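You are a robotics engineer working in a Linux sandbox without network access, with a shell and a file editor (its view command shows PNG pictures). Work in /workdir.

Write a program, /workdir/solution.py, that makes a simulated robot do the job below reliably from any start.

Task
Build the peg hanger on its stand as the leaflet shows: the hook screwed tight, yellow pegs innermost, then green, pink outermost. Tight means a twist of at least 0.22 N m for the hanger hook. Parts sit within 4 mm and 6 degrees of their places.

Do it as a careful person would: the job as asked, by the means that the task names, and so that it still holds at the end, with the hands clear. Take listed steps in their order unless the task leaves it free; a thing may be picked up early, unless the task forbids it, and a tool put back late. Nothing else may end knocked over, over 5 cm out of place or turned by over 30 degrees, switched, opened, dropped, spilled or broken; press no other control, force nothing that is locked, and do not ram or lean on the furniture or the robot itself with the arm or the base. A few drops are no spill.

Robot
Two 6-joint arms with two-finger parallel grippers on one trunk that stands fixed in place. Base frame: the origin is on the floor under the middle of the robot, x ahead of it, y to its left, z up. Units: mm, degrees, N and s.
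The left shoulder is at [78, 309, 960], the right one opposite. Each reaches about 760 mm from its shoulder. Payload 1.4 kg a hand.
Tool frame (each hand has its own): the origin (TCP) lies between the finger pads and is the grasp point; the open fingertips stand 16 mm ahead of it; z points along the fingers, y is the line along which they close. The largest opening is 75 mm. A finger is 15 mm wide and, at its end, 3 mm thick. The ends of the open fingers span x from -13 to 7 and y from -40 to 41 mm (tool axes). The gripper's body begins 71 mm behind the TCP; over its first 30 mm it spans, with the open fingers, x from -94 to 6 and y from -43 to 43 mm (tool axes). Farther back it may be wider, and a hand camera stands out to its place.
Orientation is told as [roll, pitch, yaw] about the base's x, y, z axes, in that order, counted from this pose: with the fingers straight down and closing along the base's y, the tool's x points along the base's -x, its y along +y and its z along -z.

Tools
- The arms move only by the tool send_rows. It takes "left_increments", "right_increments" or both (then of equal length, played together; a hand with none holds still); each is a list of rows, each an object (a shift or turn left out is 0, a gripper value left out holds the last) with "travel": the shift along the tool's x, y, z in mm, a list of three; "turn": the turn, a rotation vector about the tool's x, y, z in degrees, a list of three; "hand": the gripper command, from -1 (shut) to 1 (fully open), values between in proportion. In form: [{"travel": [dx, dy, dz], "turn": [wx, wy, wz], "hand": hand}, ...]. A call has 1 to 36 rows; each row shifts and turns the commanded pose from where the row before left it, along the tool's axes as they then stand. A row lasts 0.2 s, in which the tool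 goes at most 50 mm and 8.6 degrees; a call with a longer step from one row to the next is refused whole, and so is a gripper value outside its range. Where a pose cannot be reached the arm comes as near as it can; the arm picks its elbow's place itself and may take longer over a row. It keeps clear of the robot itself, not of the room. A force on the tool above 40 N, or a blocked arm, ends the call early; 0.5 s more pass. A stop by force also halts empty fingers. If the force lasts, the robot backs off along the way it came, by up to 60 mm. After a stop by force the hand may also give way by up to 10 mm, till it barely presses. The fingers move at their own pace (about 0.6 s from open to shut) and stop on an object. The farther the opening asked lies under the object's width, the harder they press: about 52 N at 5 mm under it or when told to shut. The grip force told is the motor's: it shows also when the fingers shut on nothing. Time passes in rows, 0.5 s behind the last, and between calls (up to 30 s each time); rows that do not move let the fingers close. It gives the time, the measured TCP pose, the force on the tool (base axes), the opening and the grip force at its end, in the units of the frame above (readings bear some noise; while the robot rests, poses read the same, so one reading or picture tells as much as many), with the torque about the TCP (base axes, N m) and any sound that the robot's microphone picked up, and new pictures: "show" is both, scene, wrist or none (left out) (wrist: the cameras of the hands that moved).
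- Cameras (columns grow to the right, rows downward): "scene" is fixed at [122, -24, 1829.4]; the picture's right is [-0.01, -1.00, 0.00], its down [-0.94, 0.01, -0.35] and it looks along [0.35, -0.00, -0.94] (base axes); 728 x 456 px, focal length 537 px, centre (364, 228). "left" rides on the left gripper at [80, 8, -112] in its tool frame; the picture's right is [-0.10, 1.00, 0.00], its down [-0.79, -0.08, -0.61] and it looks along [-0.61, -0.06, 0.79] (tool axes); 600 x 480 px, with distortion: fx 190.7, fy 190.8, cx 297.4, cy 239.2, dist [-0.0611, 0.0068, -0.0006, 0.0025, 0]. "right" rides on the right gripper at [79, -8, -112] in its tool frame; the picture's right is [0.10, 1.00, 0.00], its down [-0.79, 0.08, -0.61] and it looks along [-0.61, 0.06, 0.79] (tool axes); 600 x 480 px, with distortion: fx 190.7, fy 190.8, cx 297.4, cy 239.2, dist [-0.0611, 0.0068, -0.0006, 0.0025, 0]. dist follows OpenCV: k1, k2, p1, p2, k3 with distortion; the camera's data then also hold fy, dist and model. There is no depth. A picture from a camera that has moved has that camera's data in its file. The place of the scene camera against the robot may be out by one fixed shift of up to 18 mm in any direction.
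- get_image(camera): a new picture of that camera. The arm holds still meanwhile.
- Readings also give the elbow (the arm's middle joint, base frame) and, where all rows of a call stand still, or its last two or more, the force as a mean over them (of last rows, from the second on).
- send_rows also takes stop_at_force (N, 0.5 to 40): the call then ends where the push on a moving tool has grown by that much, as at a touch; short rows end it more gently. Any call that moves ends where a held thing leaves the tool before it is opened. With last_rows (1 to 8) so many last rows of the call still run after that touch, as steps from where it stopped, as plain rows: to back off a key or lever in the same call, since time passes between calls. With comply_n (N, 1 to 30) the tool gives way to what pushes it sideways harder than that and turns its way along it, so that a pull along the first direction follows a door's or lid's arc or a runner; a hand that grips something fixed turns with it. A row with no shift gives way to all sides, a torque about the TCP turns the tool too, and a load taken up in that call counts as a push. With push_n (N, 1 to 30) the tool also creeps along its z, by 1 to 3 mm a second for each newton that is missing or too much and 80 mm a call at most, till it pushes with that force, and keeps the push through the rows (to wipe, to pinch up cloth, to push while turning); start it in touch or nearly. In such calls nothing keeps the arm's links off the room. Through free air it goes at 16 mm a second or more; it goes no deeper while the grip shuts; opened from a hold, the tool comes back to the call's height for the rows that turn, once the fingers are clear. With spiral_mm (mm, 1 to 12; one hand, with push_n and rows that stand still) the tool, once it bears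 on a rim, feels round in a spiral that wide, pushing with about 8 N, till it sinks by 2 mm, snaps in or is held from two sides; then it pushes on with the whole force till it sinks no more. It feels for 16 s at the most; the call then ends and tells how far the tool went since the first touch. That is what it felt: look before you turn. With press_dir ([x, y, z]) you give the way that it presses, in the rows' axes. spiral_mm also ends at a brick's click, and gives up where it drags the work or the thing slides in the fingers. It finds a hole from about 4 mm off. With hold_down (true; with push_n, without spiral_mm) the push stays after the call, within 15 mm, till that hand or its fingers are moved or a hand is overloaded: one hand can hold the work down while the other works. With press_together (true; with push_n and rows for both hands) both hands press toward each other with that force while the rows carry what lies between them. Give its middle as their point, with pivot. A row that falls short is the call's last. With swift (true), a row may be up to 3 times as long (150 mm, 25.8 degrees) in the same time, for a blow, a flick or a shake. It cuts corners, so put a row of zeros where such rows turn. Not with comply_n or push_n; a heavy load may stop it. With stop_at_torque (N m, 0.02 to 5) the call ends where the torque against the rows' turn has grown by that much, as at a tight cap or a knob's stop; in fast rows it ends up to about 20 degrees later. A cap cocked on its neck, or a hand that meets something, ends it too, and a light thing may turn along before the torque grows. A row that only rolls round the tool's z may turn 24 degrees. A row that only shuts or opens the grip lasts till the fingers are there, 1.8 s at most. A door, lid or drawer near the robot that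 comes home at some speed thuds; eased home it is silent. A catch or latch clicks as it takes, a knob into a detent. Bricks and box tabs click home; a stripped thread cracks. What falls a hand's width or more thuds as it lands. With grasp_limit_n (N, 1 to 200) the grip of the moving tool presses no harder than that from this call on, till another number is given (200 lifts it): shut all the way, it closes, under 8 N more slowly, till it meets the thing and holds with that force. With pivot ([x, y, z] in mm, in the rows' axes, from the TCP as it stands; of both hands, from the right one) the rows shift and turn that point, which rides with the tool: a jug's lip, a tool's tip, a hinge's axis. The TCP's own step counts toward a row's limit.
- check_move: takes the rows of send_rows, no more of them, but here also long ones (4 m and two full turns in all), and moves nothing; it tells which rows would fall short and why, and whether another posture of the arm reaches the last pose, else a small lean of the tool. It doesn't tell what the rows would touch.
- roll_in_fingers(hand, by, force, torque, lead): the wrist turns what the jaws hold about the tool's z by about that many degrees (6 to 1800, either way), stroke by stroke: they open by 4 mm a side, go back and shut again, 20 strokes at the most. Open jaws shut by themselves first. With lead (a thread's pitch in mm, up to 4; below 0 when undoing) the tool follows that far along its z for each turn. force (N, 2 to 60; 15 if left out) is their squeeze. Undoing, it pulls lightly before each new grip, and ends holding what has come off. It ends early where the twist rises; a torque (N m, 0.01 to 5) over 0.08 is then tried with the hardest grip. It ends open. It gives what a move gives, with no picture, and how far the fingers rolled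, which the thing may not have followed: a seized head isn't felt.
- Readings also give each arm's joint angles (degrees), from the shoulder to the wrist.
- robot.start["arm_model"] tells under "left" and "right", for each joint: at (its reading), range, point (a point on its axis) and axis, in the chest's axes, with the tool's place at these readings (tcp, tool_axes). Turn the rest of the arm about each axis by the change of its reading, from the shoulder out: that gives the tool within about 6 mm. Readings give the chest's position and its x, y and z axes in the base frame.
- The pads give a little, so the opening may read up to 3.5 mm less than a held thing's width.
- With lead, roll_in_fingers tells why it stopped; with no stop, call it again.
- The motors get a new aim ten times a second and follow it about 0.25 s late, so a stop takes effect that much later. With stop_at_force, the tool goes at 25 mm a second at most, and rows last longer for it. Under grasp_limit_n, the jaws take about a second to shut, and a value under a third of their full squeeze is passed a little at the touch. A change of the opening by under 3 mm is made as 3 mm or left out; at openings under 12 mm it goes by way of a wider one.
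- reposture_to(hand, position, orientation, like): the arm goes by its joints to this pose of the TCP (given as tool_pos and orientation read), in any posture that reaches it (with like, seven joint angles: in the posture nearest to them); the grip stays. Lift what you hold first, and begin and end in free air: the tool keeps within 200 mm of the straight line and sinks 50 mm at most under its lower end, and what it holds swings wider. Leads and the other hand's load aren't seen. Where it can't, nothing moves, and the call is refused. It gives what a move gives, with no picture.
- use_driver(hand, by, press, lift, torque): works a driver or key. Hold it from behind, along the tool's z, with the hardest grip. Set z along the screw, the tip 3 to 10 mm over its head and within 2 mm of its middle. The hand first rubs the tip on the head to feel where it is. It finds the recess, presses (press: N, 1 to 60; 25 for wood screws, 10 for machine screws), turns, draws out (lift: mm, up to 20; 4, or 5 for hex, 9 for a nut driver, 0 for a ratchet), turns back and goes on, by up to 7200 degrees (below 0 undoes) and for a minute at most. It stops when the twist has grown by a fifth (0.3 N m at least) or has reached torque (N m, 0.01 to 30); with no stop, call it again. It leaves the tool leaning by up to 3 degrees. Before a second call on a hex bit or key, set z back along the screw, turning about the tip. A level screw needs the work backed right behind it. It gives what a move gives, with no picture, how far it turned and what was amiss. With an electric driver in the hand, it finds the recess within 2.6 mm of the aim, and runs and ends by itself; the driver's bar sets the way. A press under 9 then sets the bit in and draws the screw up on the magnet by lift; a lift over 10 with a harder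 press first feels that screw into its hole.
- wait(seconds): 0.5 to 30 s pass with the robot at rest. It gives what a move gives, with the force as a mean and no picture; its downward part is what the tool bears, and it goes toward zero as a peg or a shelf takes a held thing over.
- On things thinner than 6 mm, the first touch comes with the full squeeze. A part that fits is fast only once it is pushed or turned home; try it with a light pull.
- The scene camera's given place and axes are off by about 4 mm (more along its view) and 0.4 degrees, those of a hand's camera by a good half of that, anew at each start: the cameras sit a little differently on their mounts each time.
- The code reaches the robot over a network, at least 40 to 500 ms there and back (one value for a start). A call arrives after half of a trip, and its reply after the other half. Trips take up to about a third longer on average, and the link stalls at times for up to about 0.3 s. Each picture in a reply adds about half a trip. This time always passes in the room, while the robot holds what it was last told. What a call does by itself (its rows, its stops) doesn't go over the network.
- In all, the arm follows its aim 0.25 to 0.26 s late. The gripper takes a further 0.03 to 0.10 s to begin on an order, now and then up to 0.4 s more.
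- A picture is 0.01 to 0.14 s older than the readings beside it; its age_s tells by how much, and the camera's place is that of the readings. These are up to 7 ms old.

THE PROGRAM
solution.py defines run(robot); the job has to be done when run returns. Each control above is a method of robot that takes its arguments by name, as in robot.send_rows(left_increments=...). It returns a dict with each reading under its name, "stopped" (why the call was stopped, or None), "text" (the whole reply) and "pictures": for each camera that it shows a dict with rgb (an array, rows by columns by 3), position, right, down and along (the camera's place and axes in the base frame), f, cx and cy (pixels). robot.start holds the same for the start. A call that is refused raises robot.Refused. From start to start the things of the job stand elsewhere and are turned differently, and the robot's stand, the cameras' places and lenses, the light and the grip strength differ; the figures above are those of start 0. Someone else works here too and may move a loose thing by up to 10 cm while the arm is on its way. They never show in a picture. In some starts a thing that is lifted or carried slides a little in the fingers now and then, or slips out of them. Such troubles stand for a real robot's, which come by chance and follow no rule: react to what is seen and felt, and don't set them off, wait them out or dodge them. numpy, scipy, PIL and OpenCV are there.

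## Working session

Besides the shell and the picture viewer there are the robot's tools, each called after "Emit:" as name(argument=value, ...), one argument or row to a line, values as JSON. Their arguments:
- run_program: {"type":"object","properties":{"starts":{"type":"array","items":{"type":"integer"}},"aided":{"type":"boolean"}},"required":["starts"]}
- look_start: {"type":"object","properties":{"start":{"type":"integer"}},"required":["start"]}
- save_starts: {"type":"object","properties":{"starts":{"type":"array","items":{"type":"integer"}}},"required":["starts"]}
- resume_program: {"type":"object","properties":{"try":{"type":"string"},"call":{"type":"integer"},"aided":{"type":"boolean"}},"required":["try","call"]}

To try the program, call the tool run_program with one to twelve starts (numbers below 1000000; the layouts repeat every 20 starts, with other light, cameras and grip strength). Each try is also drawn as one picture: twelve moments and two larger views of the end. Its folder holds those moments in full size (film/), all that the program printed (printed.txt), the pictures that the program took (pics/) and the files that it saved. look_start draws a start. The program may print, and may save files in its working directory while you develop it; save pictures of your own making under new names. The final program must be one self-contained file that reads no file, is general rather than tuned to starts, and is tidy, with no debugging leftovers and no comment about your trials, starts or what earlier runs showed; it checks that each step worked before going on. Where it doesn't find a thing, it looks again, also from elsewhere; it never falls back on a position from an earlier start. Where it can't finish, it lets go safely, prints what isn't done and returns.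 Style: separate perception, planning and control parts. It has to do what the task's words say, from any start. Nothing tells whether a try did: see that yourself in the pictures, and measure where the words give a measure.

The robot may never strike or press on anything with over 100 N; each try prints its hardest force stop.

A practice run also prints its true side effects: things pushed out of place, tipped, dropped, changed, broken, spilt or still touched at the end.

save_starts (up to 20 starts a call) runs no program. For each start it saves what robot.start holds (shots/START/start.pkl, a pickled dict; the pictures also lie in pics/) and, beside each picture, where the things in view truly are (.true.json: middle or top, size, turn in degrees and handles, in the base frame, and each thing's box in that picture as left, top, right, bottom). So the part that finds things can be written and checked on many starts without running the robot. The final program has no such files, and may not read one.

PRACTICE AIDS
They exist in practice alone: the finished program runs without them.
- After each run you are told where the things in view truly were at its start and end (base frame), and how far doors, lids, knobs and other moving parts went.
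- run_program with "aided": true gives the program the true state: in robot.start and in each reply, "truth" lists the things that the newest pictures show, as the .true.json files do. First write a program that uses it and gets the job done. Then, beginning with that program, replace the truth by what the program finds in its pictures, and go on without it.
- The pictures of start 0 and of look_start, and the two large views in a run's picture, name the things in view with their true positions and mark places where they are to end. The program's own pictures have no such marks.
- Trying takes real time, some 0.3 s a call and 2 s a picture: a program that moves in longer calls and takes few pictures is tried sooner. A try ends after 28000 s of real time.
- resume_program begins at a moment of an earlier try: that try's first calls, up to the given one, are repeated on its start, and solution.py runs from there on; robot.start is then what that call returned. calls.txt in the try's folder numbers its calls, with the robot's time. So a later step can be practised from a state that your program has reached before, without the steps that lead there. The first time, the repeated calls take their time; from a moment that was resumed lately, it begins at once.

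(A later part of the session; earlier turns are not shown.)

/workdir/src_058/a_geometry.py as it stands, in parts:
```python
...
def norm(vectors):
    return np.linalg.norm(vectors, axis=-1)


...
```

View /workdir/v/a.png

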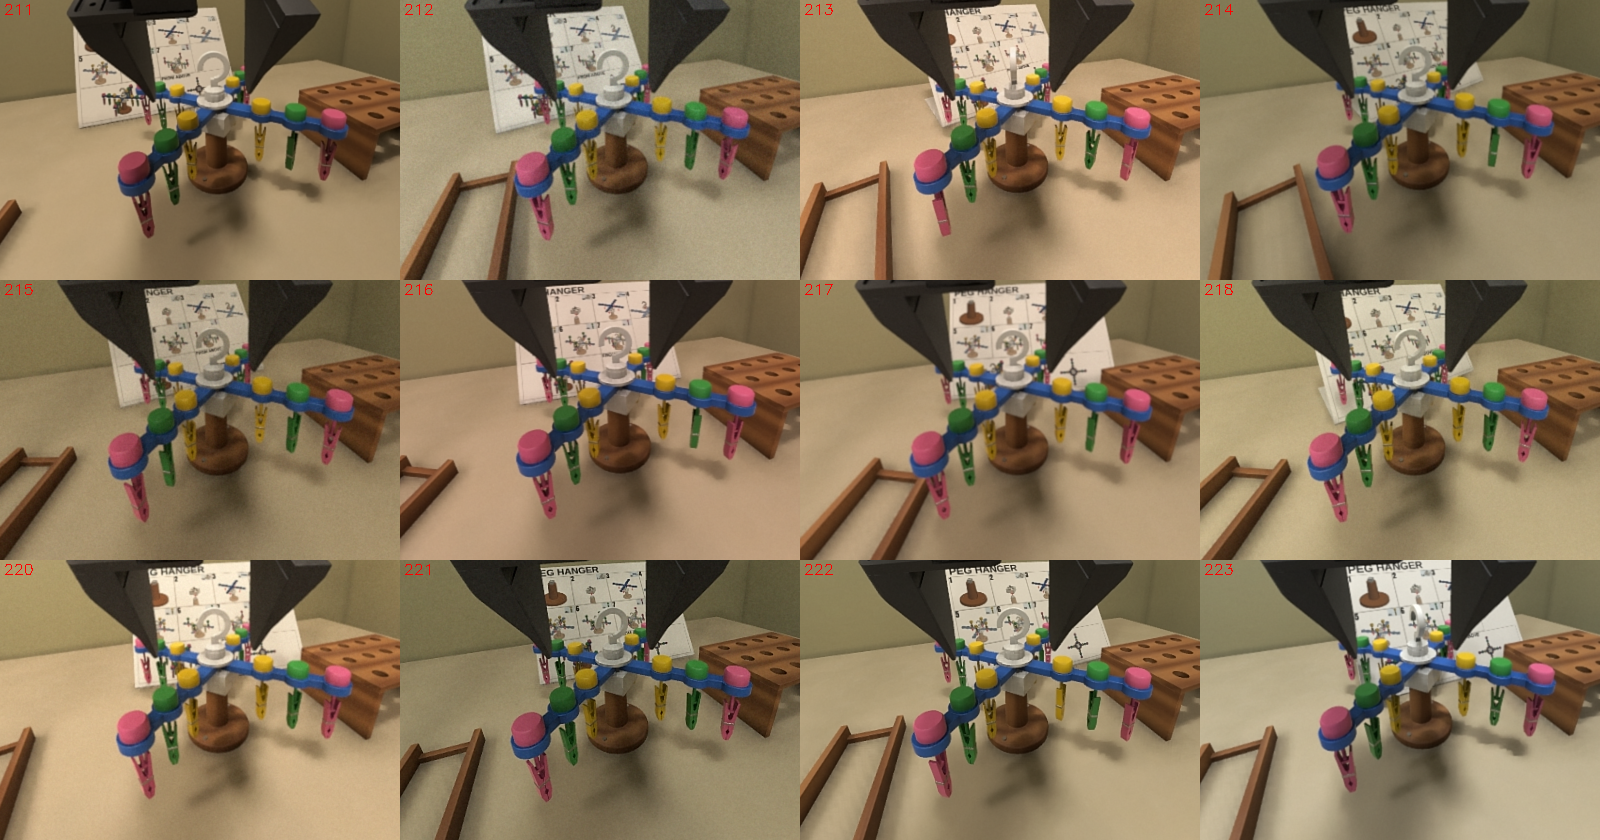

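View /workdir/runs/059_start216/film.png

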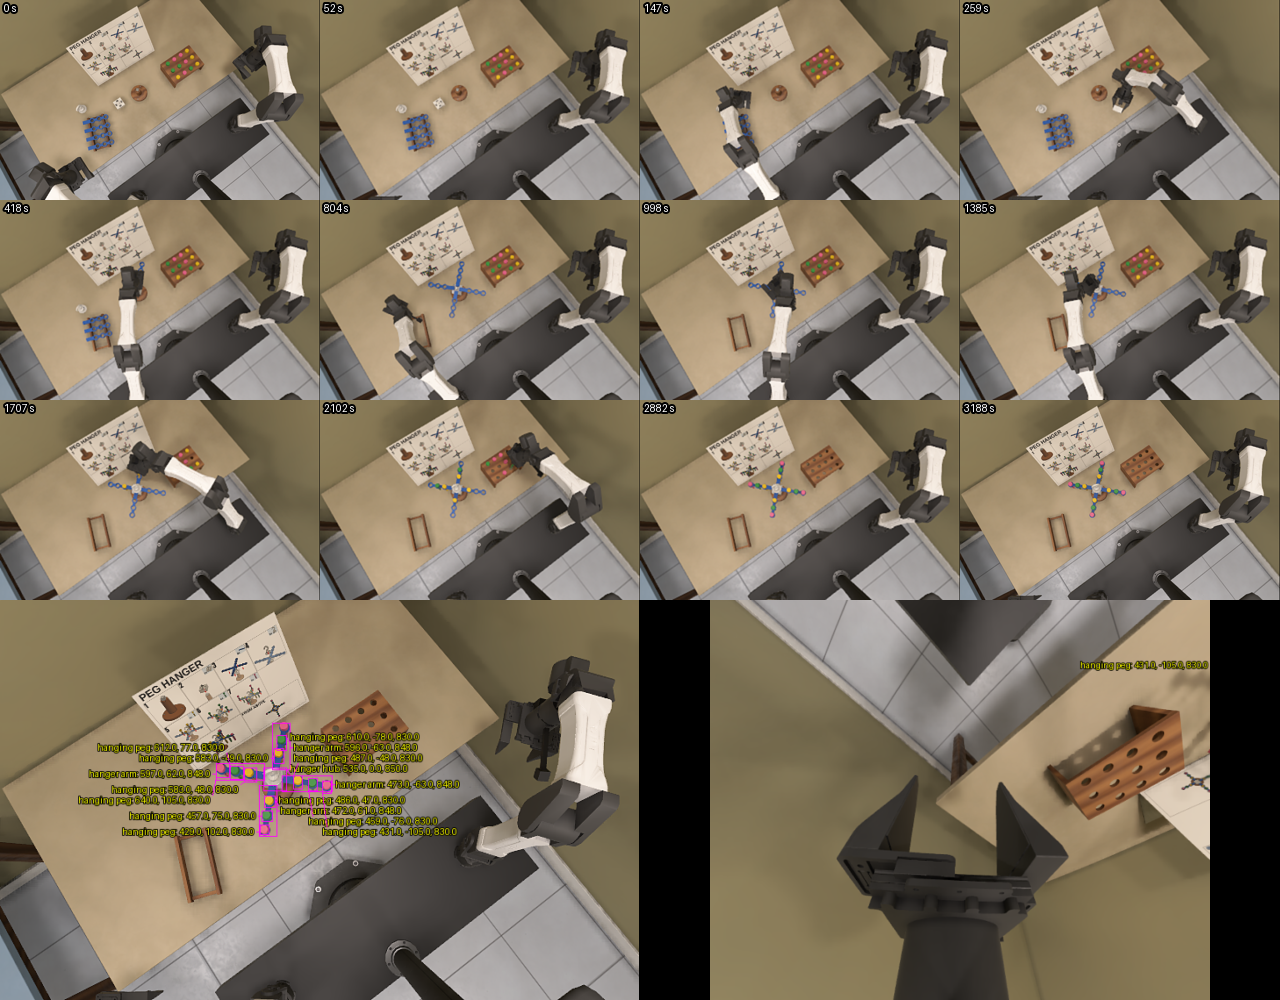

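```bash
cd /workdir && head -5 runs/059_start216/calls.txt; tail -n +880 runs/059_start216/calls.txt | cut -c1-110 | awk 'NR%6==0' | head -30; cat dev/full.py; cat dev/sb.sh; grep -n "LOG\|NOTE\|TRACE\|DUMP" src/g_job.py | cut -c1-200
```

```text
1 0.2 s get_image
2 11.3 s reposture_to
3 15.9 s send_rows
4 16.9 s reposture_to
5 21.5 s send_rows
885 2660.7 s get_image
891 2685.2 s send_rows
897 2711.8 s send_rows
903 2738.9 s send_rows
909 2752.9 s send_rows
915 2764.3 s send_rows
921 2783.3 s get_image
927 2810.3 s get_image
933 2831.2 s send_rows
939 2840.8 s send_rows
945 2863.9 s send_rows
951 2891.2 s send_rows
957 2917.9 s send_rows
963 2934.1 s send_rows
969 2945.3 s send_rows
975 2961.1 s send_rows
981 2988.3 s send_rows
987 3009.5 s send_rows
993 3020.6 s get_image
999 3031.8 s send_rows
1005 3053.4 s get_image
1011 3080.4 s get_image
1017 3100.7 s get_image
1023 3111.3 s get_image
1029 3122.6 s send_rows
1035 3143.9 s get_image
1041 3170.9 s get_image
import sys;sys.path.insert(0,'/workdir/dev')
import hooks
from hooks import *
def run(robot):
    J=job(robot)
    try:J.build()
    except Exception:log(traceback.format_exc());print(traceback.format_exc())
    log('END')
for d in runs/$1_*; do echo "== $d $(tail -1 $d/log.txt | cut -c1-20) $(cat $d/printed.txt | head -2 | tr '\n' ' ')"; grep -E "SETBACK|FIND|FOUND|JUDGE.*False|Traceback|thud|crack" $d/log.txt | cut -c1-130 | head -${2:-12}; done
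94:            DUMP(f"{step.name.replace(' ', '_')}_{goes[step.name]}")
108:            LOG("SETBACK", setback)
160:        LOG("PLAN", carry.thing, carry.limb.side, carry.score, carry.grasp.width, self.world.pose(carry.thing)[:3, 3], carry.goal.pose[:3, 3], carry.goal.seat is seat, (carry.goal.pose @ carry.gra
167:        LOG("grip", slip)
219:                LOG("hook", self.screwed, (inverse(world.pose(self.hub)) @ world.pose(self.hook))[:3, 3], between(hand.tool(), tool), yaw_of(world.pose(self.hub)))
255:            LOG("stroke", angle, hand.reply[hand.side + "_torque"], hand.reply[hand.side + "_ft_force"])
263:            LOG("pull", torques[-1], hand.limb.opening)
283:        LOG("TRUE UP", list(self.askew().values()))
302:            LOG("tie", world.misfit(peg, ring)[0])
311:            LOG("askew", own, rest, angle, between(hand.tool(), hand.limb.chain(hand.target)[0])[:3])
390:            LOG("STAND", self.world.pose(self.stand)[:3, 3], yaw_of(self.world.pose(self.stand)))
398:            LOG("INSPECT", part, verdicts)
410:        LOG("FIND", [str(thing) for thing in things if thing.place is None])
519:            LOG("pick", miss, moved)
545:            LOG("draw", attempt, lacking(12))
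547:            LOG("draw", attempt, lacking(28), hand.reply[hand.side + "_ft_force"])
585:        LOG("PLACED", thing, between(carry.goal.pose, world.pose(thing)))
636:                LOG("hover", tip_miss(), between(home(), world.pose(thing))[3:])
653:                    LOG("sink", stall, tip_miss(), between(home(), world.pose(thing))[3:], between(aim, home()))
679:def DUMP(*arguments):
```

```bash
cd /workdir && cat > dev/m4.py <<'E'
"""distance of listed outer pegs from their places, measured from the stand"""
import numpy as np
P={211:[(430,104),(431,-105),(640,105)],212:[(638,-105),(427,102),(640,106)],213:[(430,-106),(641,-104),(639,105)],
214:[(429,103),(642,-102),(640,105)],215:[(429,105),(639,-104),(640,105)],216:[(431,-105),(429,102),(640,105)],
217:[(431,105),(640,-105),(641,105)],218:[(639,-105),(431,-105),(639,106)],220:[(428,103),(640,-105),(638,106)],
221:[(638,-107),(429,-104),(641,104)],222:[(431,-105),(430,104),(641,104)],223:[(430,-104),(431,105),(641,105)]}
for s,ps in P.items():
    d=np.array(ps,float)-(535,0)
    print(s,np.linalg.norm(d-np.sign(d)*148/2**.5,axis=1).round(1))
E
python3 dev/m4.py; cat dev/hooks.py | head -80
```

```text
211 [0.7 0.7 0.5]
212 [1.7 4.3 1.4]
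213 [1.4 1.5 0.7]
214 [2.1 3.5 0.5]
215 [1.4 0.9 0.5]
216 [0.7 3.  0.5]
217 [0.7 0.5 1.4]
218 [0.7 0.7 1.5]
220 [2.9 0.5 2.1]
221 [2.9 1.5 1.5]
222 [0.7 0.7 1.5]
223 [0.7 0.7 1.4]
"""development logging"""
import lib,time,pickle,traceback
from lib import *
T0=time.time();F=open('log.txt','w');J=None;N=[0];buf=[];CALLS=[0,0.]
def log(*a):
    if a and a[0]=="SETBACK" and not isinstance(a[1],Setback):a=a+(traceback.format_exc(),)
    if buf:print('   see',' | '.join(buf),file=F);buf.clear()
    if a:print(f'[{CALLS[1]:.0f}]',*[f'{x:.2f}' if isinstance(x,(float,np.floating)) else x for x in a],file=F,flush=True)
def trace(view,thing,fit,place,expected):
    if fit:d=between(place,fit.pose);s=d+fit.pull;buf.append(f'{thing.part.name} {fit.quality:.2f}/{fit.seen:.1f}/{fit.evidence:.0f} {norm(d[:3]):.1f} X{s@np.linalg.solve(expected+fit.covariance,s):.0f}')
    else:buf.append(thing.part.name+' -')
def show(view,things):
    W=J.world
    if not hasattr(view,'n'):
        log();N[0]+=1;view.n=N[0];view.shown=set();view.png=cv2.imencode('.png',np.clip(view.image,0,255).astype(np.uint8))[1];buf.insert(0,f'#{N[0]}')
    view.shown|=set(things);view.pose=W.camera(view)[0]
    pickle.dump(dict(camera=view.camera,jpg=view.png,pose=view.pose,told=view.told,focal=view.focal,middle=view.middle,dist=view.distortion,things=[(t.part.name,t.colour,W.pose(t),bool(t.holder),t in view.shown) for t in W.known()],tools={k:(l.tool()[0],l.opening) for k,l in W.limbs.items()}),open(f'v{view.n:03d}.pkl','wb'))
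_measure,_search=World.measure,Job.search
def measure(self,view,thing,*a):
    if not hasattr(view,'n'):show(view,[])
    r=_measure(self,view,thing,*a);show(view,[thing]);return r
def search(self,view,*a,**k):
    if not hasattr(view,'n'):show(view,[])
    before=set(self.world.known());_search(self,view,*a,**k);show(view,self.world.known())
    for t in set(self.world.known())-before:
        if self.surveyed:P=self.world.pose(t);log('FOUND',t,P[:3,3],P[2,:3],yawof(P),'seat' if t.seat else '')
World.measure,Job.search=measure,search
KNOWN=("time","left_","right_","chest","left joints allow","right joints allow")
def note(hand,reply):
    CALLS[1]=reply['time']
    extra=[l for l in reply['text'].splitlines() if not l.startswith(KNOWN)]
    if extra and not all(l.startswith(('Done','Moved','done')) for l in extra):
        if extra!=note.last:log('TEXT',hand.side,extra,*([reply[hand.side+k] for k in('_ft_force','_torque','_tool_pos')]+[hand.tool()[:3,3]] if reply['stopped'] else []))
        note.last=extra
note.last=None
def seats():return [J.tenon,J.stud]+J.holes+J.sockets+sum(J.rings.values(),[])
def dump(name):
    W=J.world;S=seats();name=f'd{J.robot.calls:04d}_{name}'
    pickle.dump(dict(flags={k:getattr(J,k) for k in('surveyed','inspected','tight','screwed','square','dragged')},tables=W.table_colours,mean=W.belief.mean,cov=W.belief.covariance,things=[(t.place,t.holder and t.holder.side,t.seat and S.index(t.seat),t.home) for t in W.things],hands={k:(h.aim,h.target,h.misses,h.limb.joints,h.limb.opening,h.refuge) for k,h in J.hands.items()}),open(name+'.pkl','wb'));log('DUMP',name,'call',J.robot.calls,'real',round(time.time()-T0),'cpu',round(time.process_time()))
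lib.LOG=log;lib.TRACE=trace;lib.NOTE=note;lib.DUMP=dump
class Counted:
    def __init__(s,robot,start):s.robot,s.start,s.calls,s.Refused=robot,start,0,robot.Refused
    def __getattr__(s,k):
        s.calls+=1;return getattr(s.robot,k)
def job(robot):
    global J
    pickle.dump(dict(robot.start),open('start.pkl','wb'))
    J=Job(Counted(robot,robot.start));return J
def restore(robot,path,start):
    global J
    J=Job(Counted(robot,pickle.load(open(start,'rb'))));W=J.world;d=pickle.load(open(path,'rb'));S=seats()
    W.belief.mean,W.belief.covariance=d['mean'],d['cov'];W.table_colours=d.get('tables',{})
    for t,(p,h,s,*o) in zip(W.things,d['things']):t.place,t.holder,t.seat,t.home=p,h and W.limbs[h],None if s is None else S[s],(o or [True])[0]
    J.__dict__.update(d.get('flags',{}))
    for k,h in J.hands.items():h.aim,h.target,h.misses,h.limb.joints,h.limb.opening,h.refuge=d['hands'][k];h.reply=robot.start
    return J
```

```bash
cd /workdir && cp dev/full.py solution.py
```

```text
(no output)
```

Emit:
run_program(
  starts=[212,216,224,225,226,227,228,229,230,231,232,239],
)

```text
start 212: the program ran to its end; ended at 2258 s after 819 calls; force stops 0; side effects: none; picture: runs/060_start212/film.png
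truly, at the start (base frame, mm): hanger hub middle [653.0, 266.0, 765.0], turned -107.0 degrees; hanger arm middle [397.0, 194.0, 761.0], turned -88.0 degrees; hanger arm middle [447.0, 196.0, 761.0], turned -88.0 degrees; hanger arm middle [497.0, 198.0, 761.0], turned -88.0 degrees; hanger arm middle [547.0, 200.0, 761.0], turned -88.0 degrees; hanging peg middle [510.0, -369.0, 797.0], turned -90.0 degrees; hanging peg middle [460.0, -231.0, 797.0], turned -90.0 degrees; hanging peg middle [460.0, -369.0, 797.0], turned -90.0 degrees; hanging peg middle [560.0, -369.0, 797.0], turned -90.0 degrees; hanging peg middle [460.0, -323.0, 797.0], turned -90.0 degrees; hanging peg middle [510.0, -277.0, 797.0], turned -90.0 degrees; hanging peg middle [560.0, -231.0, 797.0], turned -90.0 degrees; hanging peg middle [510.0, -231.0, 797.0], turned -90.0 degrees; hanging peg middle [560.0, -277.0, 797.0], turned -90.0 degrees; hanging peg middle [560.0, -323.0, 797.0], turned -90.0 degrees; hanging peg middle [460.0, -277.0, 797.0], turned -90.0 degrees
truly, at the end (base frame, mm): hanger hub middle [535.0, 0.0, 850.0], turned -135.0 degrees; hanger arm middle [597.0, 62.0, 848.0], turned 45.0 degrees; hanger arm middle [598.0, -62.0, 848.0], turned -44.0 degrees; hanger arm middle [473.0, 62.0, 848.0], turned 135.0 degrees; hanger arm middle [473.0, -62.0, 848.0], turned -135.0 degrees; hanging peg middle [584.0, -48.0, 830.0], turned -60.0 degrees; hanging peg middle [583.0, 48.0, 830.0], turned -96.0 degrees; hanging peg middle [487.0, 48.0, 830.0], turned -77.0 degrees; hanging peg middle [487.0, -48.0, 830.0], turned -66.0 degrees; hanging peg middle [612.0, -76.0, 830.0], turned -63.0 degrees; hanging peg middle [458.0, 76.0, 830.0], turned 17.0 degrees; hanging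 peg middle [458.0, -76.0, 830.0], turned -65.0 degrees; hanging peg middle [612.0, 76.0, 830.0], turned -103.0 degrees; hanging peg middle [430.0, -104.0, 830.0], turned -136.0 degrees; hanging peg middle [641.0, -104.0, 830.0], turned -138.0 degrees; hanging peg middle [640.0, 104.0, 830.0], turned -91.0 degrees

start 216: the program ran to its end; ended at 2483 s after 837 calls; force stops 0; side effects: none; picture: runs/060_start216/film.png
truly, at the start (base frame, mm): hanger hub middle [549.0, 135.0, 765.0], turned -90.0 degrees; hanger arm middle [404.0, 348.0, 761.0], turned -110.0 degrees; hanger arm middle [451.0, 331.0, 761.0], turned -110.0 degrees; hanger arm middle [499.0, 315.0, 761.0], turned -110.0 degrees; hanger arm middle [546.0, 298.0, 761.0], turned -110.0 degrees; hanging peg middle [510.0, -369.0, 797.0], turned -90.0 degrees; hanging peg middle [460.0, -231.0, 797.0], turned -90.0 degrees; hanging peg middle [460.0, -369.0, 797.0], turned -90.0 degrees; hanging peg middle [560.0, -369.0, 797.0], turned -90.0 degrees; hanging peg middle [460.0, -323.0, 797.0], turned -90.0 degrees; hanging peg middle [510.0, -277.0, 797.0], turned -90.0 degrees; hanging peg middle [560.0, -231.0, 797.0], turned -90.0 degrees; hanging peg middle [510.0, -231.0, 797.0], turned -90.0 degrees; hanging peg middle [560.0, -277.0, 797.0], turned -90.0 degrees; hanging peg middle [560.0, -323.0, 797.0], turned -90.0 degrees; hanging peg middle [460.0, -277.0, 797.0], turned -90.0 degrees
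truly, at the end (base frame, mm): hanger hub middle [535.0, 0.0, 850.0], turned -135.0 degrees; hanger arm middle [597.0, -62.0, 848.0], turned -45.0 degrees; hanger arm middle [473.0, 63.0, 848.0], turned 135.0 degrees; hanger arm middle [597.0, 62.0, 848.0], turned 45.0 degrees; hanger arm middle [472.0, -61.0, 848.0], turned -135.0 degrees; hanging peg middle [583.0, -48.0, 830.0], turned -76.0 degrees; hanging peg middle [583.0, 49.0, 830.0], turned -87.0 degrees; hanging peg middle [487.0, 49.0, 830.0], turned -77.0 degrees; hanging peg middle [487.0, -47.0, 830.0], turned -94.0 degrees; hanging peg middle [459.0, 77.0, 830.0], turned -91.0 degrees; hanging peg middle [611.0, -77.0, 830.0], turned -79.0 degrees; hanging peg middle [458.0, -75.0, 830.0], turned -52.0 degrees; hanging peg middle [612.0, 77.0, 830.0], turned -123.0 degrees; hanging peg middle [429.0, -103.0, 830.0], turned -75.0 degrees; hanging peg middle [640.0, -105.0, 830.0], turned -109.0 degrees; hanging peg middle [640.0, 105.0, 830.0], turned -89.0 degrees

start 224: the program ran to its end; ended at 2195 s after 834 calls; force stops 0; side effects: none; picture: runs/060_start224/film.png
truly, at the start (base frame, mm): hanger hub middle [689.0, 192.0, 765.0], turned -118.0 degrees; hanger arm middle [410.0, 333.0, 761.0], turned -123.0 degrees; hanger arm middle [452.0, 305.0, 761.0], turned -123.0 degrees; hanger arm middle [494.0, 278.0, 761.0], turned -123.0 degrees; hanger arm middle [535.0, 251.0, 761.0], turned -123.0 degrees; hanging peg middle [510.0, -369.0, 797.0], turned -90.0 degrees; hanging peg middle [460.0, -231.0, 797.0], turned -90.0 degrees; hanging peg middle [460.0, -369.0, 797.0], turned -90.0 degrees; hanging peg middle [560.0, -369.0, 797.0], turned -90.0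 degrees; hanging peg middle [460.0, -323.0, 797.0], turned -90.0 degrees; hanging peg middle [510.0, -277.0, 797.0], turned -90.0 degrees; hanging peg middle [560.0, -231.0, 797.0], turned -90.0 degrees; hanging peg middle [510.0, -231.0, 797.0], turned -90.0 degrees; hanging peg middle [560.0, -277.0, 797.0], turned -90.0 degrees; hanging peg middle [560.0, -323.0, 797.0], turned -90.0 degrees; hanging peg middle [460.0, -277.0, 797.0], turned -90.0 degrees
truly, at the end (base frame, mm): hanger hub middle [535.0, 0.0, 850.0], turned -135.0 degrees; hanger arm middle [597.0, -63.0, 848.0], turned -46.0 degrees; hanger arm middle [598.0, 62.0, 848.0], turned 45.0 degrees; hanger arm middle [473.0, -62.0, 848.0], turned -135.0 degrees; hanger arm middle [472.0, 61.0, 848.0], turned 136.0 degrees; hanging peg middle [583.0, -49.0, 830.0], turned -109.0 degrees; hanging peg middle [584.0, 49.0, 830.0], turned -85.0 degrees; hanging peg middle [486.0, 47.0, 830.0], turned -12.0 degrees; hanging peg middle [488.0, -48.0, 830.0], turned -95.0 degrees; hanging peg middle [459.0, -76.0, 830.0], turned -48.0 degrees; hanging peg middle [611.0, -77.0, 830.0], turned -25.0 degrees; hanging peg middle [458.0, 76.0, 830.0], turned -75.0 degrees; hanging peg middle [611.0, 76.0, 830.0], turned -114.0 degrees; hanging peg middle [431.0, -104.0, 830.0], turned -29.0 degrees; hanging peg middle [640.0, -106.0, 830.0], turned -108.0 degrees; hanging peg middle [640.0, 105.0, 830.0], turned -105.0 degrees

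start 225: the program ran to its end; ended at 2310 s after 805 calls; force stops 0; side effects: none; picture: runs/060_start225/film.png
truly, at the start (base frame, mm): hanger hub middle [651.0, 237.0, 765.0], turned -115.0 degrees; hanger arm middle [398.0, 186.0, 761.0], turned -54.0 degrees; hanger arm middle [438.0, 216.0, 761.0], turned -54.0 degrees; hanger arm middle [479.0, 245.0, 761.0], turned -54.0 degrees; hanger arm middle [519.0, 275.0, 761.0], turned -54.0 degrees; hanging peg middle [510.0, -369.0, 797.0], turned -90.0 degrees; hanging peg middle [460.0, -231.0, 797.0], turned -90.0 degrees; hanging peg middle [460.0, -369.0, 797.0], turned -90.0 degrees; hanging peg middle [560.0, -369.0, 797.0], turned -90.0 degrees; hanging peg middle [460.0, -323.0, 797.0], turned -90.0 degrees; hanging peg middle [510.0, -277.0, 797.0], turned -90.0 degrees; hanging peg middle [560.0, -231.0, 797.0], turned -90.0 degrees; hanging peg middle [510.0, -231.0, 797.0], turned -90.0 degrees; hanging peg middle [560.0, -277.0, 797.0], turned -90.0 degrees; hanging peg middle [560.0, -323.0, 797.0], turned -90.0 degrees; hanging peg middle [460.0, -277.0, 797.0], turned -90.0 degrees
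truly, at the end (base frame, mm): hanger hub middle [535.0, 0.0, 850.0], turned -135.0 degrees; hanger arm middle [472.0, 61.0, 848.0], turned 135.0 degrees; hanger arm middle [472.0, -62.0, 848.0], turned -136.0 degrees; hanger arm middle [597.0, 62.0, 848.0], turned 45.0 degrees; hanger arm middle [596.0, -63.0, 848.0], turned -46.0 degrees; hanging peg middle [583.0, -50.0, 830.0], turned -110.0 degrees; hanging peg middle [584.0, 48.0, 830.0], turned -92.0 degrees; hanging peg middle [487.0, 48.0, 830.0], turned -75.0 degrees; hanging peg middle [487.0, -48.0, 830.0], turned -93.0 degrees; hanging peg middle [459.0, 76.0, 830.0], turned -92.0 degrees; hanging peg middle [457.0, -76.0, 830.0], turned -15.0 degrees; hanging peg middle [611.0, -77.0, 830.0], turned -150.0 degrees; hanging peg middle [612.0, 75.0, 830.0], turned -103.0 degrees; hanging peg middle [430.0, 103.0, 830.0], turned -121.0 degrees; hanging peg middle [639.0, -106.0, 830.0], turned -90.0 degrees; hanging peg middle [640.0, 104.0, 830.0], turned -105.0 degrees

start 226: the program ran to its end; ended at 2475 s after 786 calls; force stops 0; side effects: none; picture: runs/060_start226/film.png
truly, at the start (base frame, mm): hanger hub middle [682.0, 204.0, 765.0], turned -54.0 degrees; hanger arm middle [413.0, 324.0, 761.0], turned -80.0 degrees; hanger arm middle [462.0, 332.0, 761.0], turned -80.0 degrees; hanger arm middle [511.0, 341.0, 761.0], turned -80.0 degrees; hanger arm middle [561.0, 349.0, 761.0], turned -80.0 degrees; hanging peg middle [510.0, -369.0, 797.0], turned -90.0 degrees; hanging peg middle [460.0, -231.0, 797.0], turned -90.0 degrees; hanging peg middle [460.0, -369.0, 797.0], turned -90.0 degrees; hanging peg middle [560.0, -369.0, 797.0], turned -90.0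 degrees; hanging peg middle [460.0, -323.0, 797.0], turned -90.0 degrees; hanging peg middle [510.0, -277.0, 797.0], turned -90.0 degrees; hanging peg middle [560.0, -231.0, 797.0], turned -90.0 degrees; hanging peg middle [510.0, -231.0, 797.0], turned -90.0 degrees; hanging peg middle [560.0, -277.0, 797.0], turned -90.0 degrees; hanging peg middle [560.0, -323.0, 797.0], turned -90.0 degrees; hanging peg middle [460.0, -277.0, 797.0], turned -90.0 degrees
truly, at the end (base frame, mm): hanger hub middle [535.0, 0.0, 850.0], turned -134.0 degrees; hanger arm middle [597.0, 63.0, 848.0], turned 46.0 degrees; hanger arm middle [472.0, 61.0, 848.0], turned 136.0 degrees; hanger arm middle [598.0, -62.0, 848.0], turned -45.0 degrees; hanger arm middle [473.0, -62.0, 848.0], turned -134.0 degrees; hanging peg middle [584.0, -47.0, 830.0], turned -62.0 degrees; hanging peg middle [583.0, 49.0, 830.0], turned -85.0 degrees; hanging peg middle [486.0, 47.0, 830.0], turned -69.0 degrees; hanging peg middle [488.0, -48.0, 830.0], turned -124.0 degrees; hanging peg middle [457.0, 75.0, 830.0], turned 0.0 degrees; hanging peg middle [459.0, -76.0, 830.0], turned 35.0 degrees; hanging peg middle [612.0, -76.0, 830.0], turned -88.0 degrees; hanging peg middle [610.0, 77.0, 830.0], turned -102.0 degrees; hanging peg middle [428.0, 103.0, 830.0], turned -104.0 degrees; hanging peg middle [641.0, -104.0, 830.0], turned -118.0 degrees; hanging peg middle [638.0, 106.0, 830.0], turned -103.0 degrees

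start 227: the program ran to its end; ended at 2782 s after 893 calls; force stops 0; side effects: none; picture: runs/060_start227/film.png
truly, at the start (base frame, mm): hanger hub middle [668.0, 192.0, 765.0], turned -52.0 degrees; hanger arm middle [408.0, 336.0, 761.0], turned -118.0 degrees; hanger arm middle [452.0, 312.0, 761.0], turned -118.0 degrees; hanger arm middle [496.0, 288.0, 761.0], turned -118.0 degrees; hanger arm middle [540.0, 265.0, 761.0], turned -118.0 degrees; hanging peg middle [510.0, -369.0, 797.0], turned -90.0 degrees; hanging peg middle [460.0, -231.0, 797.0], turned -90.0 degrees; hanging peg middle [460.0, -369.0, 797.0], turned -90.0 degrees; hanging peg middle [560.0, -369.0, 797.0], turned -90.0 degrees; hanging peg middle [460.0, -323.0, 797.0], turned -90.0 degrees; hanging peg middle [510.0, -277.0, 797.0], turned -90.0 degrees; hanging peg middle [560.0, -231.0, 797.0], turned -90.0 degrees; hanging peg middle [510.0, -231.0, 797.0], turned -90.0 degrees; hanging peg middle [560.0, -277.0, 797.0], turned -90.0 degrees; hanging peg middle [560.0, -323.0, 797.0], turned -90.0 degrees; hanging peg middle [460.0, -277.0, 797.0], turned -90.0 degrees
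truly, at the end (base frame, mm): hanger hub middle [535.0, 0.0, 850.0], turned -134.0 degrees; hanger arm middle [473.0, -62.0, 848.0], turned -134.0 degrees; hanger arm middle [597.0, 63.0, 848.0], turned 46.0 degrees; hanger arm middle [597.0, -62.0, 848.0], turned -45.0 degrees; hanger arm middle [472.0, 62.0, 848.0], turned 136.0 degrees; hanging peg middle [584.0, -48.0, 830.0], turned -71.0 degrees; hanging peg middle [583.0, 49.0, 830.0], turned -91.0 degrees; hanging peg middle [486.0, 48.0, 830.0], turned -90.0 degrees; hanging peg middle [486.0, -48.0, 830.0], turned -12.0 degrees; hanging peg middle [457.0, 76.0, 830.0], turned -70.0 degrees; hanging peg middle [459.0, -76.0, 830.0], turned 28.0 degrees; hanging peg middle [611.0, -76.0, 830.0], turned -151.0 degrees; hanging peg middle [610.0, 77.0, 830.0], turned -121.0 degrees; hanging peg middle [430.0, -105.0, 830.0], turned -137.0 degrees; hanging peg middle [429.0, 103.0, 830.0], turned -42.0 degrees; hanging peg middle [638.0, 106.0, 830.0], turned -89.0 degrees

start 228: the program ran to its end; ended at 2349 s after 808 calls; force stops 0; side effects: none; picture: runs/060_start228/film.png
truly, at the start (base frame, mm): hanger hub middle [698.0, 226.0, 765.0], turned -108.0 degrees; hanger arm middle [379.0, 240.0, 761.0], turned -67.0 degrees; hanger arm middle [425.0, 260.0, 761.0], turned -67.0 degrees; hanger arm middle [471.0, 279.0, 761.0], turned -67.0 degrees; hanger arm middle [517.0, 299.0, 761.0], turned -67.0 degrees; hanging peg middle [510.0, -369.0, 797.0], turned -90.0 degrees; hanging peg middle [460.0, -231.0, 797.0], turned -90.0 degrees; hanging peg middle [460.0, -369.0, 797.0], turned -90.0 degrees; hanging peg middle [560.0, -369.0, 797.0], turned -90.0 degrees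; hanging peg middle [460.0, -323.0, 797.0], turned -90.0 degrees; hanging peg middle [510.0, -277.0, 797.0], turned -90.0 degrees; hanging peg middle [560.0, -231.0, 797.0], turned -90.0 degrees; hanging peg middle [510.0, -231.0, 797.0], turned -90.0 degrees; hanging peg middle [560.0, -277.0, 797.0], turned -90.0 degrees; hanging peg middle [560.0, -323.0, 797.0], turned -90.0 degrees; hanging peg middle [460.0, -277.0, 797.0], turned -90.0 degrees
truly, at the end (base frame, mm): hanger hub middle [535.0, 0.0, 850.0], turned -135.0 degrees; hanger arm middle [472.0, -62.0, 848.0], turned -135.0 degrees; hanger arm middle [597.0, 62.0, 848.0], turned 45.0 degrees; hanger arm middle [596.0, -63.0, 848.0], turned -46.0 degrees; hanger arm middle [473.0, 62.0, 848.0], turned 135.0 degrees; hanging peg middle [487.0, 48.0, 830.0], turned -123.0 degrees; hanging peg middle [583.0, 48.0, 830.0], turned -84.0 degrees; hanging peg middle [486.0, -48.0, 830.0], turned -152.0 degrees; hanging peg middle [583.0, -48.0, 830.0], turned -91.0 degrees; hanging peg middle [459.0, -76.0, 830.0], turned -88.0 degrees; hanging peg middle [459.0, 77.0, 830.0], turned -58.0 degrees; hanging peg middle [611.0, -77.0, 830.0], turned -59.0 degrees; hanging peg middle [610.0, 77.0, 830.0], turned -120.0 degrees; hanging peg middle [429.0, -105.0, 830.0], turned -137.0 degrees; hanging peg middle [431.0, 105.0, 830.0], turned -45.0 degrees; hanging peg middle [639.0, 104.0, 830.0], turned -90.0 degrees

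start 229: the program ran to its end; ended at 2192 s after 809 calls; force stops 0; side effects: none; picture: runs/060_start229/film.png
truly, at the start (base frame, mm): hanger hub middle [718.0, 238.0, 765.0], turned -112.0 degrees; hanger arm middle [402.0, 309.0, 761.0], turned -117.0 degrees; hanger arm middle [446.0, 286.0, 761.0], turned -117.0 degrees; hanger arm middle [491.0, 263.0, 761.0], turned -117.0 degrees; hanger arm middle [535.0, 240.0, 761.0], turned -117.0 degrees; hanging peg middle [510.0, -369.0, 797.0], turned -90.0 degrees; hanging peg middle [460.0, -231.0, 797.0], turned -90.0 degrees; hanging peg middle [460.0, -369.0, 797.0], turned -90.0 degrees; hanging peg middle [560.0, -369.0, 797.0], turned -90.0 degrees; hanging peg middle [460.0, -323.0, 797.0], turned -90.0 degrees; hanging peg middle [510.0, -277.0, 797.0], turned -90.0 degrees; hanging peg middle [560.0, -231.0, 797.0], turned -90.0 degrees; hanging peg middle [510.0, -231.0, 797.0], turned -90.0 degrees; hanging peg middle [560.0, -277.0, 797.0], turned -90.0 degrees; hanging peg middle [560.0, -323.0, 797.0], turned -90.0 degrees; hanging peg middle [460.0, -277.0, 797.0], turned -90.0 degrees
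truly, at the end (base frame, mm): hanger hub middle [535.0, 0.0, 850.0], turned -136.0 degrees; hanger arm middle [596.0, -63.0, 848.0], turned -46.0 degrees; hanger arm middle [473.0, 63.0, 848.0], turned 135.0 degrees; hanger arm middle [598.0, 62.0, 848.0], turned 44.0 degrees; hanger arm middle [471.0, -60.0, 848.0], turned -136.0 degrees; hanging peg middle [485.0, -47.0, 830.0], turned -65.0 degrees; hanging peg middle [584.0, 48.0, 830.0], turned -87.0 degrees; hanging peg middle [487.0, 49.0, 830.0], turned -75.0 degrees; hanging peg middle [582.0, -48.0, 830.0], turned -94.0 degrees; hanging peg middle [459.0, 77.0, 830.0], turned -29.0 degrees; hanging peg middle [610.0, -78.0, 830.0], turned -16.0 degrees; hanging peg middle [457.0, -75.0, 830.0], turned -60.0 degrees; hanging peg middle [612.0, 76.0, 830.0], turned -105.0 degrees; hanging peg middle [428.0, -102.0, 830.0], turned -153.0 degrees; hanging peg middle [431.0, 106.0, 830.0], turned -64.0 degrees; hanging peg middle [641.0, 104.0, 830.0], turned -108.0 degrees

start 230: the program ran to its end; ended at 2656 s after 933 calls; force stops 0; side effects: none; picture: runs/060_start230/film.png
truly, at the start (base frame, mm): hanger hub middle [536.0, 104.0, 765.0], turned -84.0 degrees; hanger arm middle [394.0, 306.0, 761.0], turned -85.0 degrees; hanger arm middle [444.0, 310.0, 761.0], turned -85.0 degrees; hanger arm middle [493.0, 314.0, 761.0], turned -85.0 degrees; hanger arm middle [543.0, 318.0, 761.0], turned -85.0 degrees; hanging peg middle [510.0, -369.0, 797.0], turned -90.0 degrees; hanging peg middle [460.0, -231.0, 797.0], turned -90.0 degrees; hanging peg middle [460.0, -369.0, 797.0], turned -90.0 degrees; hanging peg middle [560.0, -369.0, 797.0], turned -90.0 degrees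; hanging peg middle [460.0, -323.0, 797.0], turned -90.0 degrees; hanging peg middle [510.0, -277.0, 797.0], turned -90.0 degrees; hanging peg middle [560.0, -231.0, 797.0], turned -90.0 degrees; hanging peg middle [510.0, -231.0, 797.0], turned -90.0 degrees; hanging peg middle [560.0, -277.0, 797.0], turned -90.0 degrees; hanging peg middle [560.0, -323.0, 797.0], turned -90.0 degrees; hanging peg middle [460.0, -277.0, 797.0], turned -90.0 degrees
truly, at the end (base frame, mm): hanger hub middle [535.0, 0.0, 850.0], turned -133.0 degrees; hanger arm middle [473.0, -62.0, 848.0], turned -135.0 degrees; hanger arm middle [596.0, 64.0, 848.0], turned 46.0 degrees; hanger arm middle [471.0, 61.0, 848.0], turned 136.0 degrees; hanger arm middle [597.0, -62.0, 848.0], turned -45.0 degrees; hanging peg middle [582.0, -48.0, 830.0], turned -90.0 degrees; hanging peg middle [581.0, 49.0, 830.0], turned -88.0 degrees; hanging peg middle [486.0, 48.0, 830.0], turned -79.0 degrees; hanging peg middle [487.0, -49.0, 830.0], turned -94.0 degrees; hanging peg middle [611.0, -77.0, 830.0], turned -31.0 degrees; hanging peg middle [459.0, -77.0, 830.0], turned -75.0 degrees; hanging peg middle [458.0, 75.0, 830.0], turned -60.0 degrees; hanging peg middle [609.0, 79.0, 830.0], turned -100.0 degrees; hanging peg middle [640.0, -105.0, 830.0], turned -45.0 degrees; hanging peg middle [431.0, -106.0, 830.0], turned -101.0 degrees; hanging peg middle [637.0, 107.0, 830.0], turned -86.0 degrees

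start 231: the program ran to its end; ended at 2401 s after 794 calls; force stops 0; side effects: none; picture: runs/060_start231/film.png
truly, at the start (base frame, mm): hanger hub middle [596.0, 220.0, 765.0], turned -91.0 degrees; hanger arm middle [361.0, 341.0, 761.0], turned -93.0 degrees; hanger arm middle [411.0, 339.0, 761.0], turned -93.0 degrees; hanger arm middle [461.0, 337.0, 761.0], turned -93.0 degrees; hanger arm middle [511.0, 334.0, 761.0], turned -93.0 degrees; hanging peg middle [510.0, -369.0, 797.0], turned -90.0 degrees; hanging peg middle [460.0, -231.0, 797.0], turned -90.0 degrees; hanging peg middle [460.0, -369.0, 797.0], turned -90.0 degrees; hanging peg middle [560.0, -369.0, 797.0], turned -90.0 degrees; hanging peg middle [460.0, -323.0, 797.0], turned -90.0 degrees; hanging peg middle [510.0, -277.0, 797.0], turned -90.0 degrees; hanging peg middle [560.0, -231.0, 797.0], turned -90.0 degrees; hanging peg middle [510.0, -231.0, 797.0], turned -90.0 degrees; hanging peg middle [560.0, -277.0, 797.0], turned -90.0 degrees; hanging peg middle [560.0, -323.0, 797.0], turned -90.0 degrees; hanging peg middle [460.0, -277.0, 797.0], turned -90.0 degrees
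truly, at the end (base frame, mm): hanger hub middle [535.0, 0.0, 850.0], turned -134.0 degrees; hanger arm middle [472.0, 61.0, 848.0], turned 136.0 degrees; hanger arm middle [473.0, -63.0, 848.0], turned -134.0 degrees; hanger arm middle [597.0, 63.0, 848.0], turned 46.0 degrees; hanger arm middle [598.0, -61.0, 848.0], turned -44.0 degrees; hanging peg middle [584.0, -47.0, 830.0], turned -91.0 degrees; hanging peg middle [583.0, 49.0, 830.0], turned -88.0 degrees; hanging peg middle [487.0, -48.0, 830.0], turned -71.0 degrees; hanging peg middle [485.0, 47.0, 830.0], turned -25.0 degrees; hanging peg middle [460.0, -77.0, 830.0], turned -70.0 degrees; hanging peg middle [613.0, -75.0, 830.0], turned -76.0 degrees; hanging peg middle [457.0, 75.0, 830.0], turned -105.0 degrees; hanging peg middle [610.0, 77.0, 830.0], turned -117.0 degrees; hanging peg middle [642.0, -104.0, 830.0], turned -46.0 degrees; hanging peg middle [428.0, 103.0, 830.0], turned -57.0 degrees; hanging peg middle [638.0, 105.0, 830.0], turned -103.0 degrees

start 232: the program ran to its end; ended at 2149 s after 752 calls; force stops 0; side effects: none; picture: runs/060_start232/film.png
truly, at the start (base frame, mm): hanger hub middle [653.0, 266.0, 765.0], turned -107.0 degrees; hanger arm middle [397.0, 194.0, 761.0], turned -88.0 degrees; hanger arm middle [447.0, 196.0, 761.0], turned -88.0 degrees; hanger arm middle [497.0, 198.0, 761.0], turned -88.0 degrees; hanger arm middle [547.0, 200.0, 761.0], turned -88.0 degrees; hanging peg middle [510.0, -369.0, 797.0], turned -90.0 degrees; hanging peg middle [460.0, -231.0, 797.0], turned -90.0 degrees; hanging peg middle [460.0, -369.0, 797.0], turned -90.0 degrees; hanging peg middle [560.0, -369.0, 797.0], turned -90.0 degrees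; hanging peg middle [460.0, -323.0, 797.0], turned -90.0 degrees; hanging peg middle [510.0, -277.0, 797.0], turned -90.0 degrees; hanging peg middle [560.0, -231.0, 797.0], turned -90.0 degrees; hanging peg middle [510.0, -231.0, 797.0], turned -90.0 degrees; hanging peg middle [560.0, -277.0, 797.0], turned -90.0 degrees; hanging peg middle [560.0, -323.0, 797.0], turned -90.0 degrees; hanging peg middle [460.0, -277.0, 797.0], turned -90.0 degrees
truly, at the end (base frame, mm): hanger hub middle [535.0, 0.0, 850.0], turned -135.0 degrees; hanger arm middle [473.0, -62.0, 848.0], turned -135.0 degrees; hanger arm middle [597.0, -62.0, 848.0], turned -45.0 degrees; hanger arm middle [472.0, 62.0, 848.0], turned 135.0 degrees; hanger arm middle [598.0, 62.0, 848.0], turned 45.0 degrees; hanging peg middle [487.0, 48.0, 830.0], turned -102.0 degrees; hanging peg middle [584.0, 48.0, 830.0], turned -104.0 degrees; hanging peg middle [487.0, -47.0, 830.0], turned -78.0 degrees; hanging peg middle [583.0, -49.0, 830.0], turned -90.0 degrees; hanging peg middle [459.0, -77.0, 830.0], turned -140.0 degrees; hanging peg middle [611.0, -76.0, 830.0], turned -14.0 degrees; hanging peg middle [458.0, 76.0, 830.0], turned -105.0 degrees; hanging peg middle [612.0, 76.0, 830.0], turned -103.0 degrees; hanging peg middle [640.0, -105.0, 830.0], turned -122.0 degrees; hanging peg middle [430.0, 105.0, 830.0], turned -106.0 degrees; hanging peg middle [641.0, 105.0, 830.0], turned -105.0 degrees

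start 239: the program ran to its end; ended at 2175 s after 805 calls; force stops 0; side effects: none; picture: runs/060_start239/film.png
truly, at the start (base frame, mm): hanger hub middle [692.0, 205.0, 765.0], turned -109.0 degrees; hanger arm middle [409.0, 189.0, 761.0], turned -51.0 degrees; hanger arm middle [448.0, 220.0, 761.0], turned -51.0 degrees; hanger arm middle [486.0, 252.0, 761.0], turned -51.0 degrees; hanger arm middle [525.0, 284.0, 761.0], turned -51.0 degrees; hanging peg middle [510.0, -369.0, 797.0], turned -90.0 degrees; hanging peg middle [460.0, -231.0, 797.0], turned -90.0 degrees; hanging peg middle [460.0, -369.0, 797.0], turned -90.0 degrees; hanging peg middle [560.0, -369.0, 797.0], turned -90.0 degrees; hanging peg middle [460.0, -323.0, 797.0], turned -90.0 degrees; hanging peg middle [510.0, -277.0, 797.0], turned -90.0 degrees; hanging peg middle [560.0, -231.0, 797.0], turned -90.0 degrees; hanging peg middle [510.0, -231.0, 797.0], turned -90.0 degrees; hanging peg middle [560.0, -277.0, 797.0], turned -90.0 degrees; hanging peg middle [560.0, -323.0, 797.0], turned -90.0 degrees; hanging peg middle [460.0, -277.0, 797.0], turned -90.0 degrees
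truly, at the end (base frame, mm): hanger hub middle [535.0, 0.0, 850.0], turned -136.0 degrees; hanger arm middle [473.0, 63.0, 848.0], turned 135.0 degrees; hanger arm middle [598.0, 61.0, 848.0], turned 44.0 degrees; hanger arm middle [472.0, -61.0, 848.0], turned -136.0 degrees; hanger arm middle [597.0, -62.0, 848.0], turned -45.0 degrees; hanging peg middle [583.0, -48.0, 830.0], turned -64.0 degrees; hanging peg middle [585.0, 48.0, 830.0], turned -86.0 degrees; hanging peg middle [487.0, 49.0, 830.0], turned -73.0 degrees; hanging peg middle [486.0, -46.0, 830.0], turned -94.0 degrees; hanging peg middle [459.0, 77.0, 830.0], turned -107.0 degrees; hanging peg middle [611.0, -76.0, 830.0], turned -152.0 degrees; hanging peg middle [457.0, -75.0, 830.0], turned -71.0 degrees; hanging peg middle [613.0, 76.0, 830.0], turned -121.0 degrees; hanging peg middle [429.0, -102.0, 830.0], turned -139.0 degrees; hanging peg middle [640.0, -104.0, 830.0], turned -101.0 degrees; hanging peg middle [642.0, 103.0, 830.0], turned -90.0 degrees
```

```bash
cd /workdir && cp solution_058.py solution.py && bash dev/sb.sh 060; for d in runs/060_*; do echo $d $(grep -c "TRUE UP" $d/log.txt) $(grep " pull " $d/log.txt | tail -1); done
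```

```text
== runs/060_start212 [2258] END 
== runs/060_start216 [2482] END 
[602] SETBACK the white hook has moved
== runs/060_start224 [2195] END 
== runs/060_start225 [2310] END 
== runs/060_start226 [2475] END 
== runs/060_start227 [2782] END 
== runs/060_start228 [2348] END 
== runs/060_start229 [2192] END 
== runs/060_start230 [2656] END 
== runs/060_start231 [2401] END 
== runs/060_start232 [2149] END 
[471] SETBACK the white hook has moved
== runs/060_start239 [2175] END 
[1931] SETBACK the pink peg is not in the fingers as it should be
runs/060_start212 0 [1206] pull 0.52 43.90
runs/060_start216 1 [1316] pull 0.57 43.80
runs/060_start224 1 [1150] pull 0.60 44.00
runs/060_start225 0 [1316] pull 0.68 43.90
runs/060_start226 0 [1379] pull 0.54 7.30
runs/060_start227 0 [1604] pull 0.65 43.80
runs/060_start228 0 [1286] pull 0.52 7.00
runs/060_start229 1 [1196] pull 0.49 43.70
runs/060_start230 3 [1264] pull 0.58 44.00
runs/060_start231 0 [1318] pull 0.59 43.90
runs/060_start232 0 [1151] pull 0.52 7.40
runs/060_start239 0 [1198] pull 0.56 43.90
```

```bash
cd /workdir && for s in 230 229 216; do echo == $s; awk '/TRUE UP/{f=1} f' runs/060_start$s/log.txt | grep -E "TRUE UP|askew" | sed 's/np.float64//g' | cut -c1-170; done
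```

```text
== 230
[2369] TRUE UP [(1.4276090864489586), (1.6490813093012464), (0.7294677771433826), (-0.5102910096918913)]
[2409] askew 0.93 0.17 -2.83 [-0.88  0.05 -0.52]
[2413] askew -0.62 -1.70 -1.28 [-1.63 -0.34 -0.46]
[2416] askew -2.42 -3.51 -1.09 [-1.61 -0.53 -0.55]
[2420] askew -3.04 -3.71 3.37 [-2.4  -1.28  0.28]
[2424] askew -0.93 -2.82 -1.88 [-0.71  0.91  0.14]
[2427] askew -2.99 -3.69 3.34 [-1.69 -0.3   0.82]
[2431] askew 1.00 -0.61 -0.19 [-1.36 -0.15  0.46]
[2478] TRUE UP [(0.9920519940293344), (1.4232800366296334), (0.18329217931227076), (0.13814755256743555)]
[2494] askew 0.75 0.17 -0.46 [ 0.18 -1.15 -1.03]
[2498] askew 0.48 -0.07 -0.20 [ 0.75 -0.47 -0.29]
[2555] TRUE UP [(0.3667083942507559), (1.1220923354562975), (-0.3744403988620972), (-0.5221003960848452)]
[2575] askew 0.20 -0.58 -2.10 [ 0.82 -0.5   0.65]
[2579] askew -1.69 -1.98 1.84 [ 1.04 -0.79 -0.15]
[2583] askew -0.45 -0.82 0.64 [-0.07 -0.4  -0.43]
[2586] askew 0.02 -0.52 0.25 [ 0.08  0.48 -0.02]
== 229
[2105] TRUE UP [(-0.6445942285207085), (0.6869230196408491), (-0.40657682744039686), (-0.6142052660875412)]
[2126] askew 0.50 0.23 -0.37 [1.34 0.31 0.33]
[2129] askew 0.02 0.08 -0.05 [0.95 0.24 0.47]
== 216
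[2361] TRUE UP [(0.1298187199246167), (0.5007061100493251), (-0.827464376080391), (0.21791062797830216)]
[2385] askew -0.90 1.86 2.80 [-0.19 -0.05  1.09]
[2389] askew 1.19 3.25 2.05 [0.2  0.38 0.25]
[2393] askew 1.74 3.58 1.84 [-2.57  2.37 -0.89]
[2397] askew 3.12 3.67 -3.39 [-4.28  4.14 -4.03]
[2401] askew 2.24 3.54 1.30 [-0.21  0.62  0.79]
[2405] askew 3.10 4.22 -3.66 [-0.84  0.91 -1.2 ]
[2409] askew 0.49 1.86 -1.18 [ 0.68 -0.52  0.77]
[2413] askew -0.79 0.89 -0.05 [ 0.56 -0.98  0.9 ]
```

```bash
cd /workdir && cmp solution.py solution_058.py && cmp solution.py runs/059_start211/solution.py && echo same; ls runs | grep -E "start(244|245|246|247|248|249|250|259|48213|130577|702354|915880)$"
```

```text
same
```

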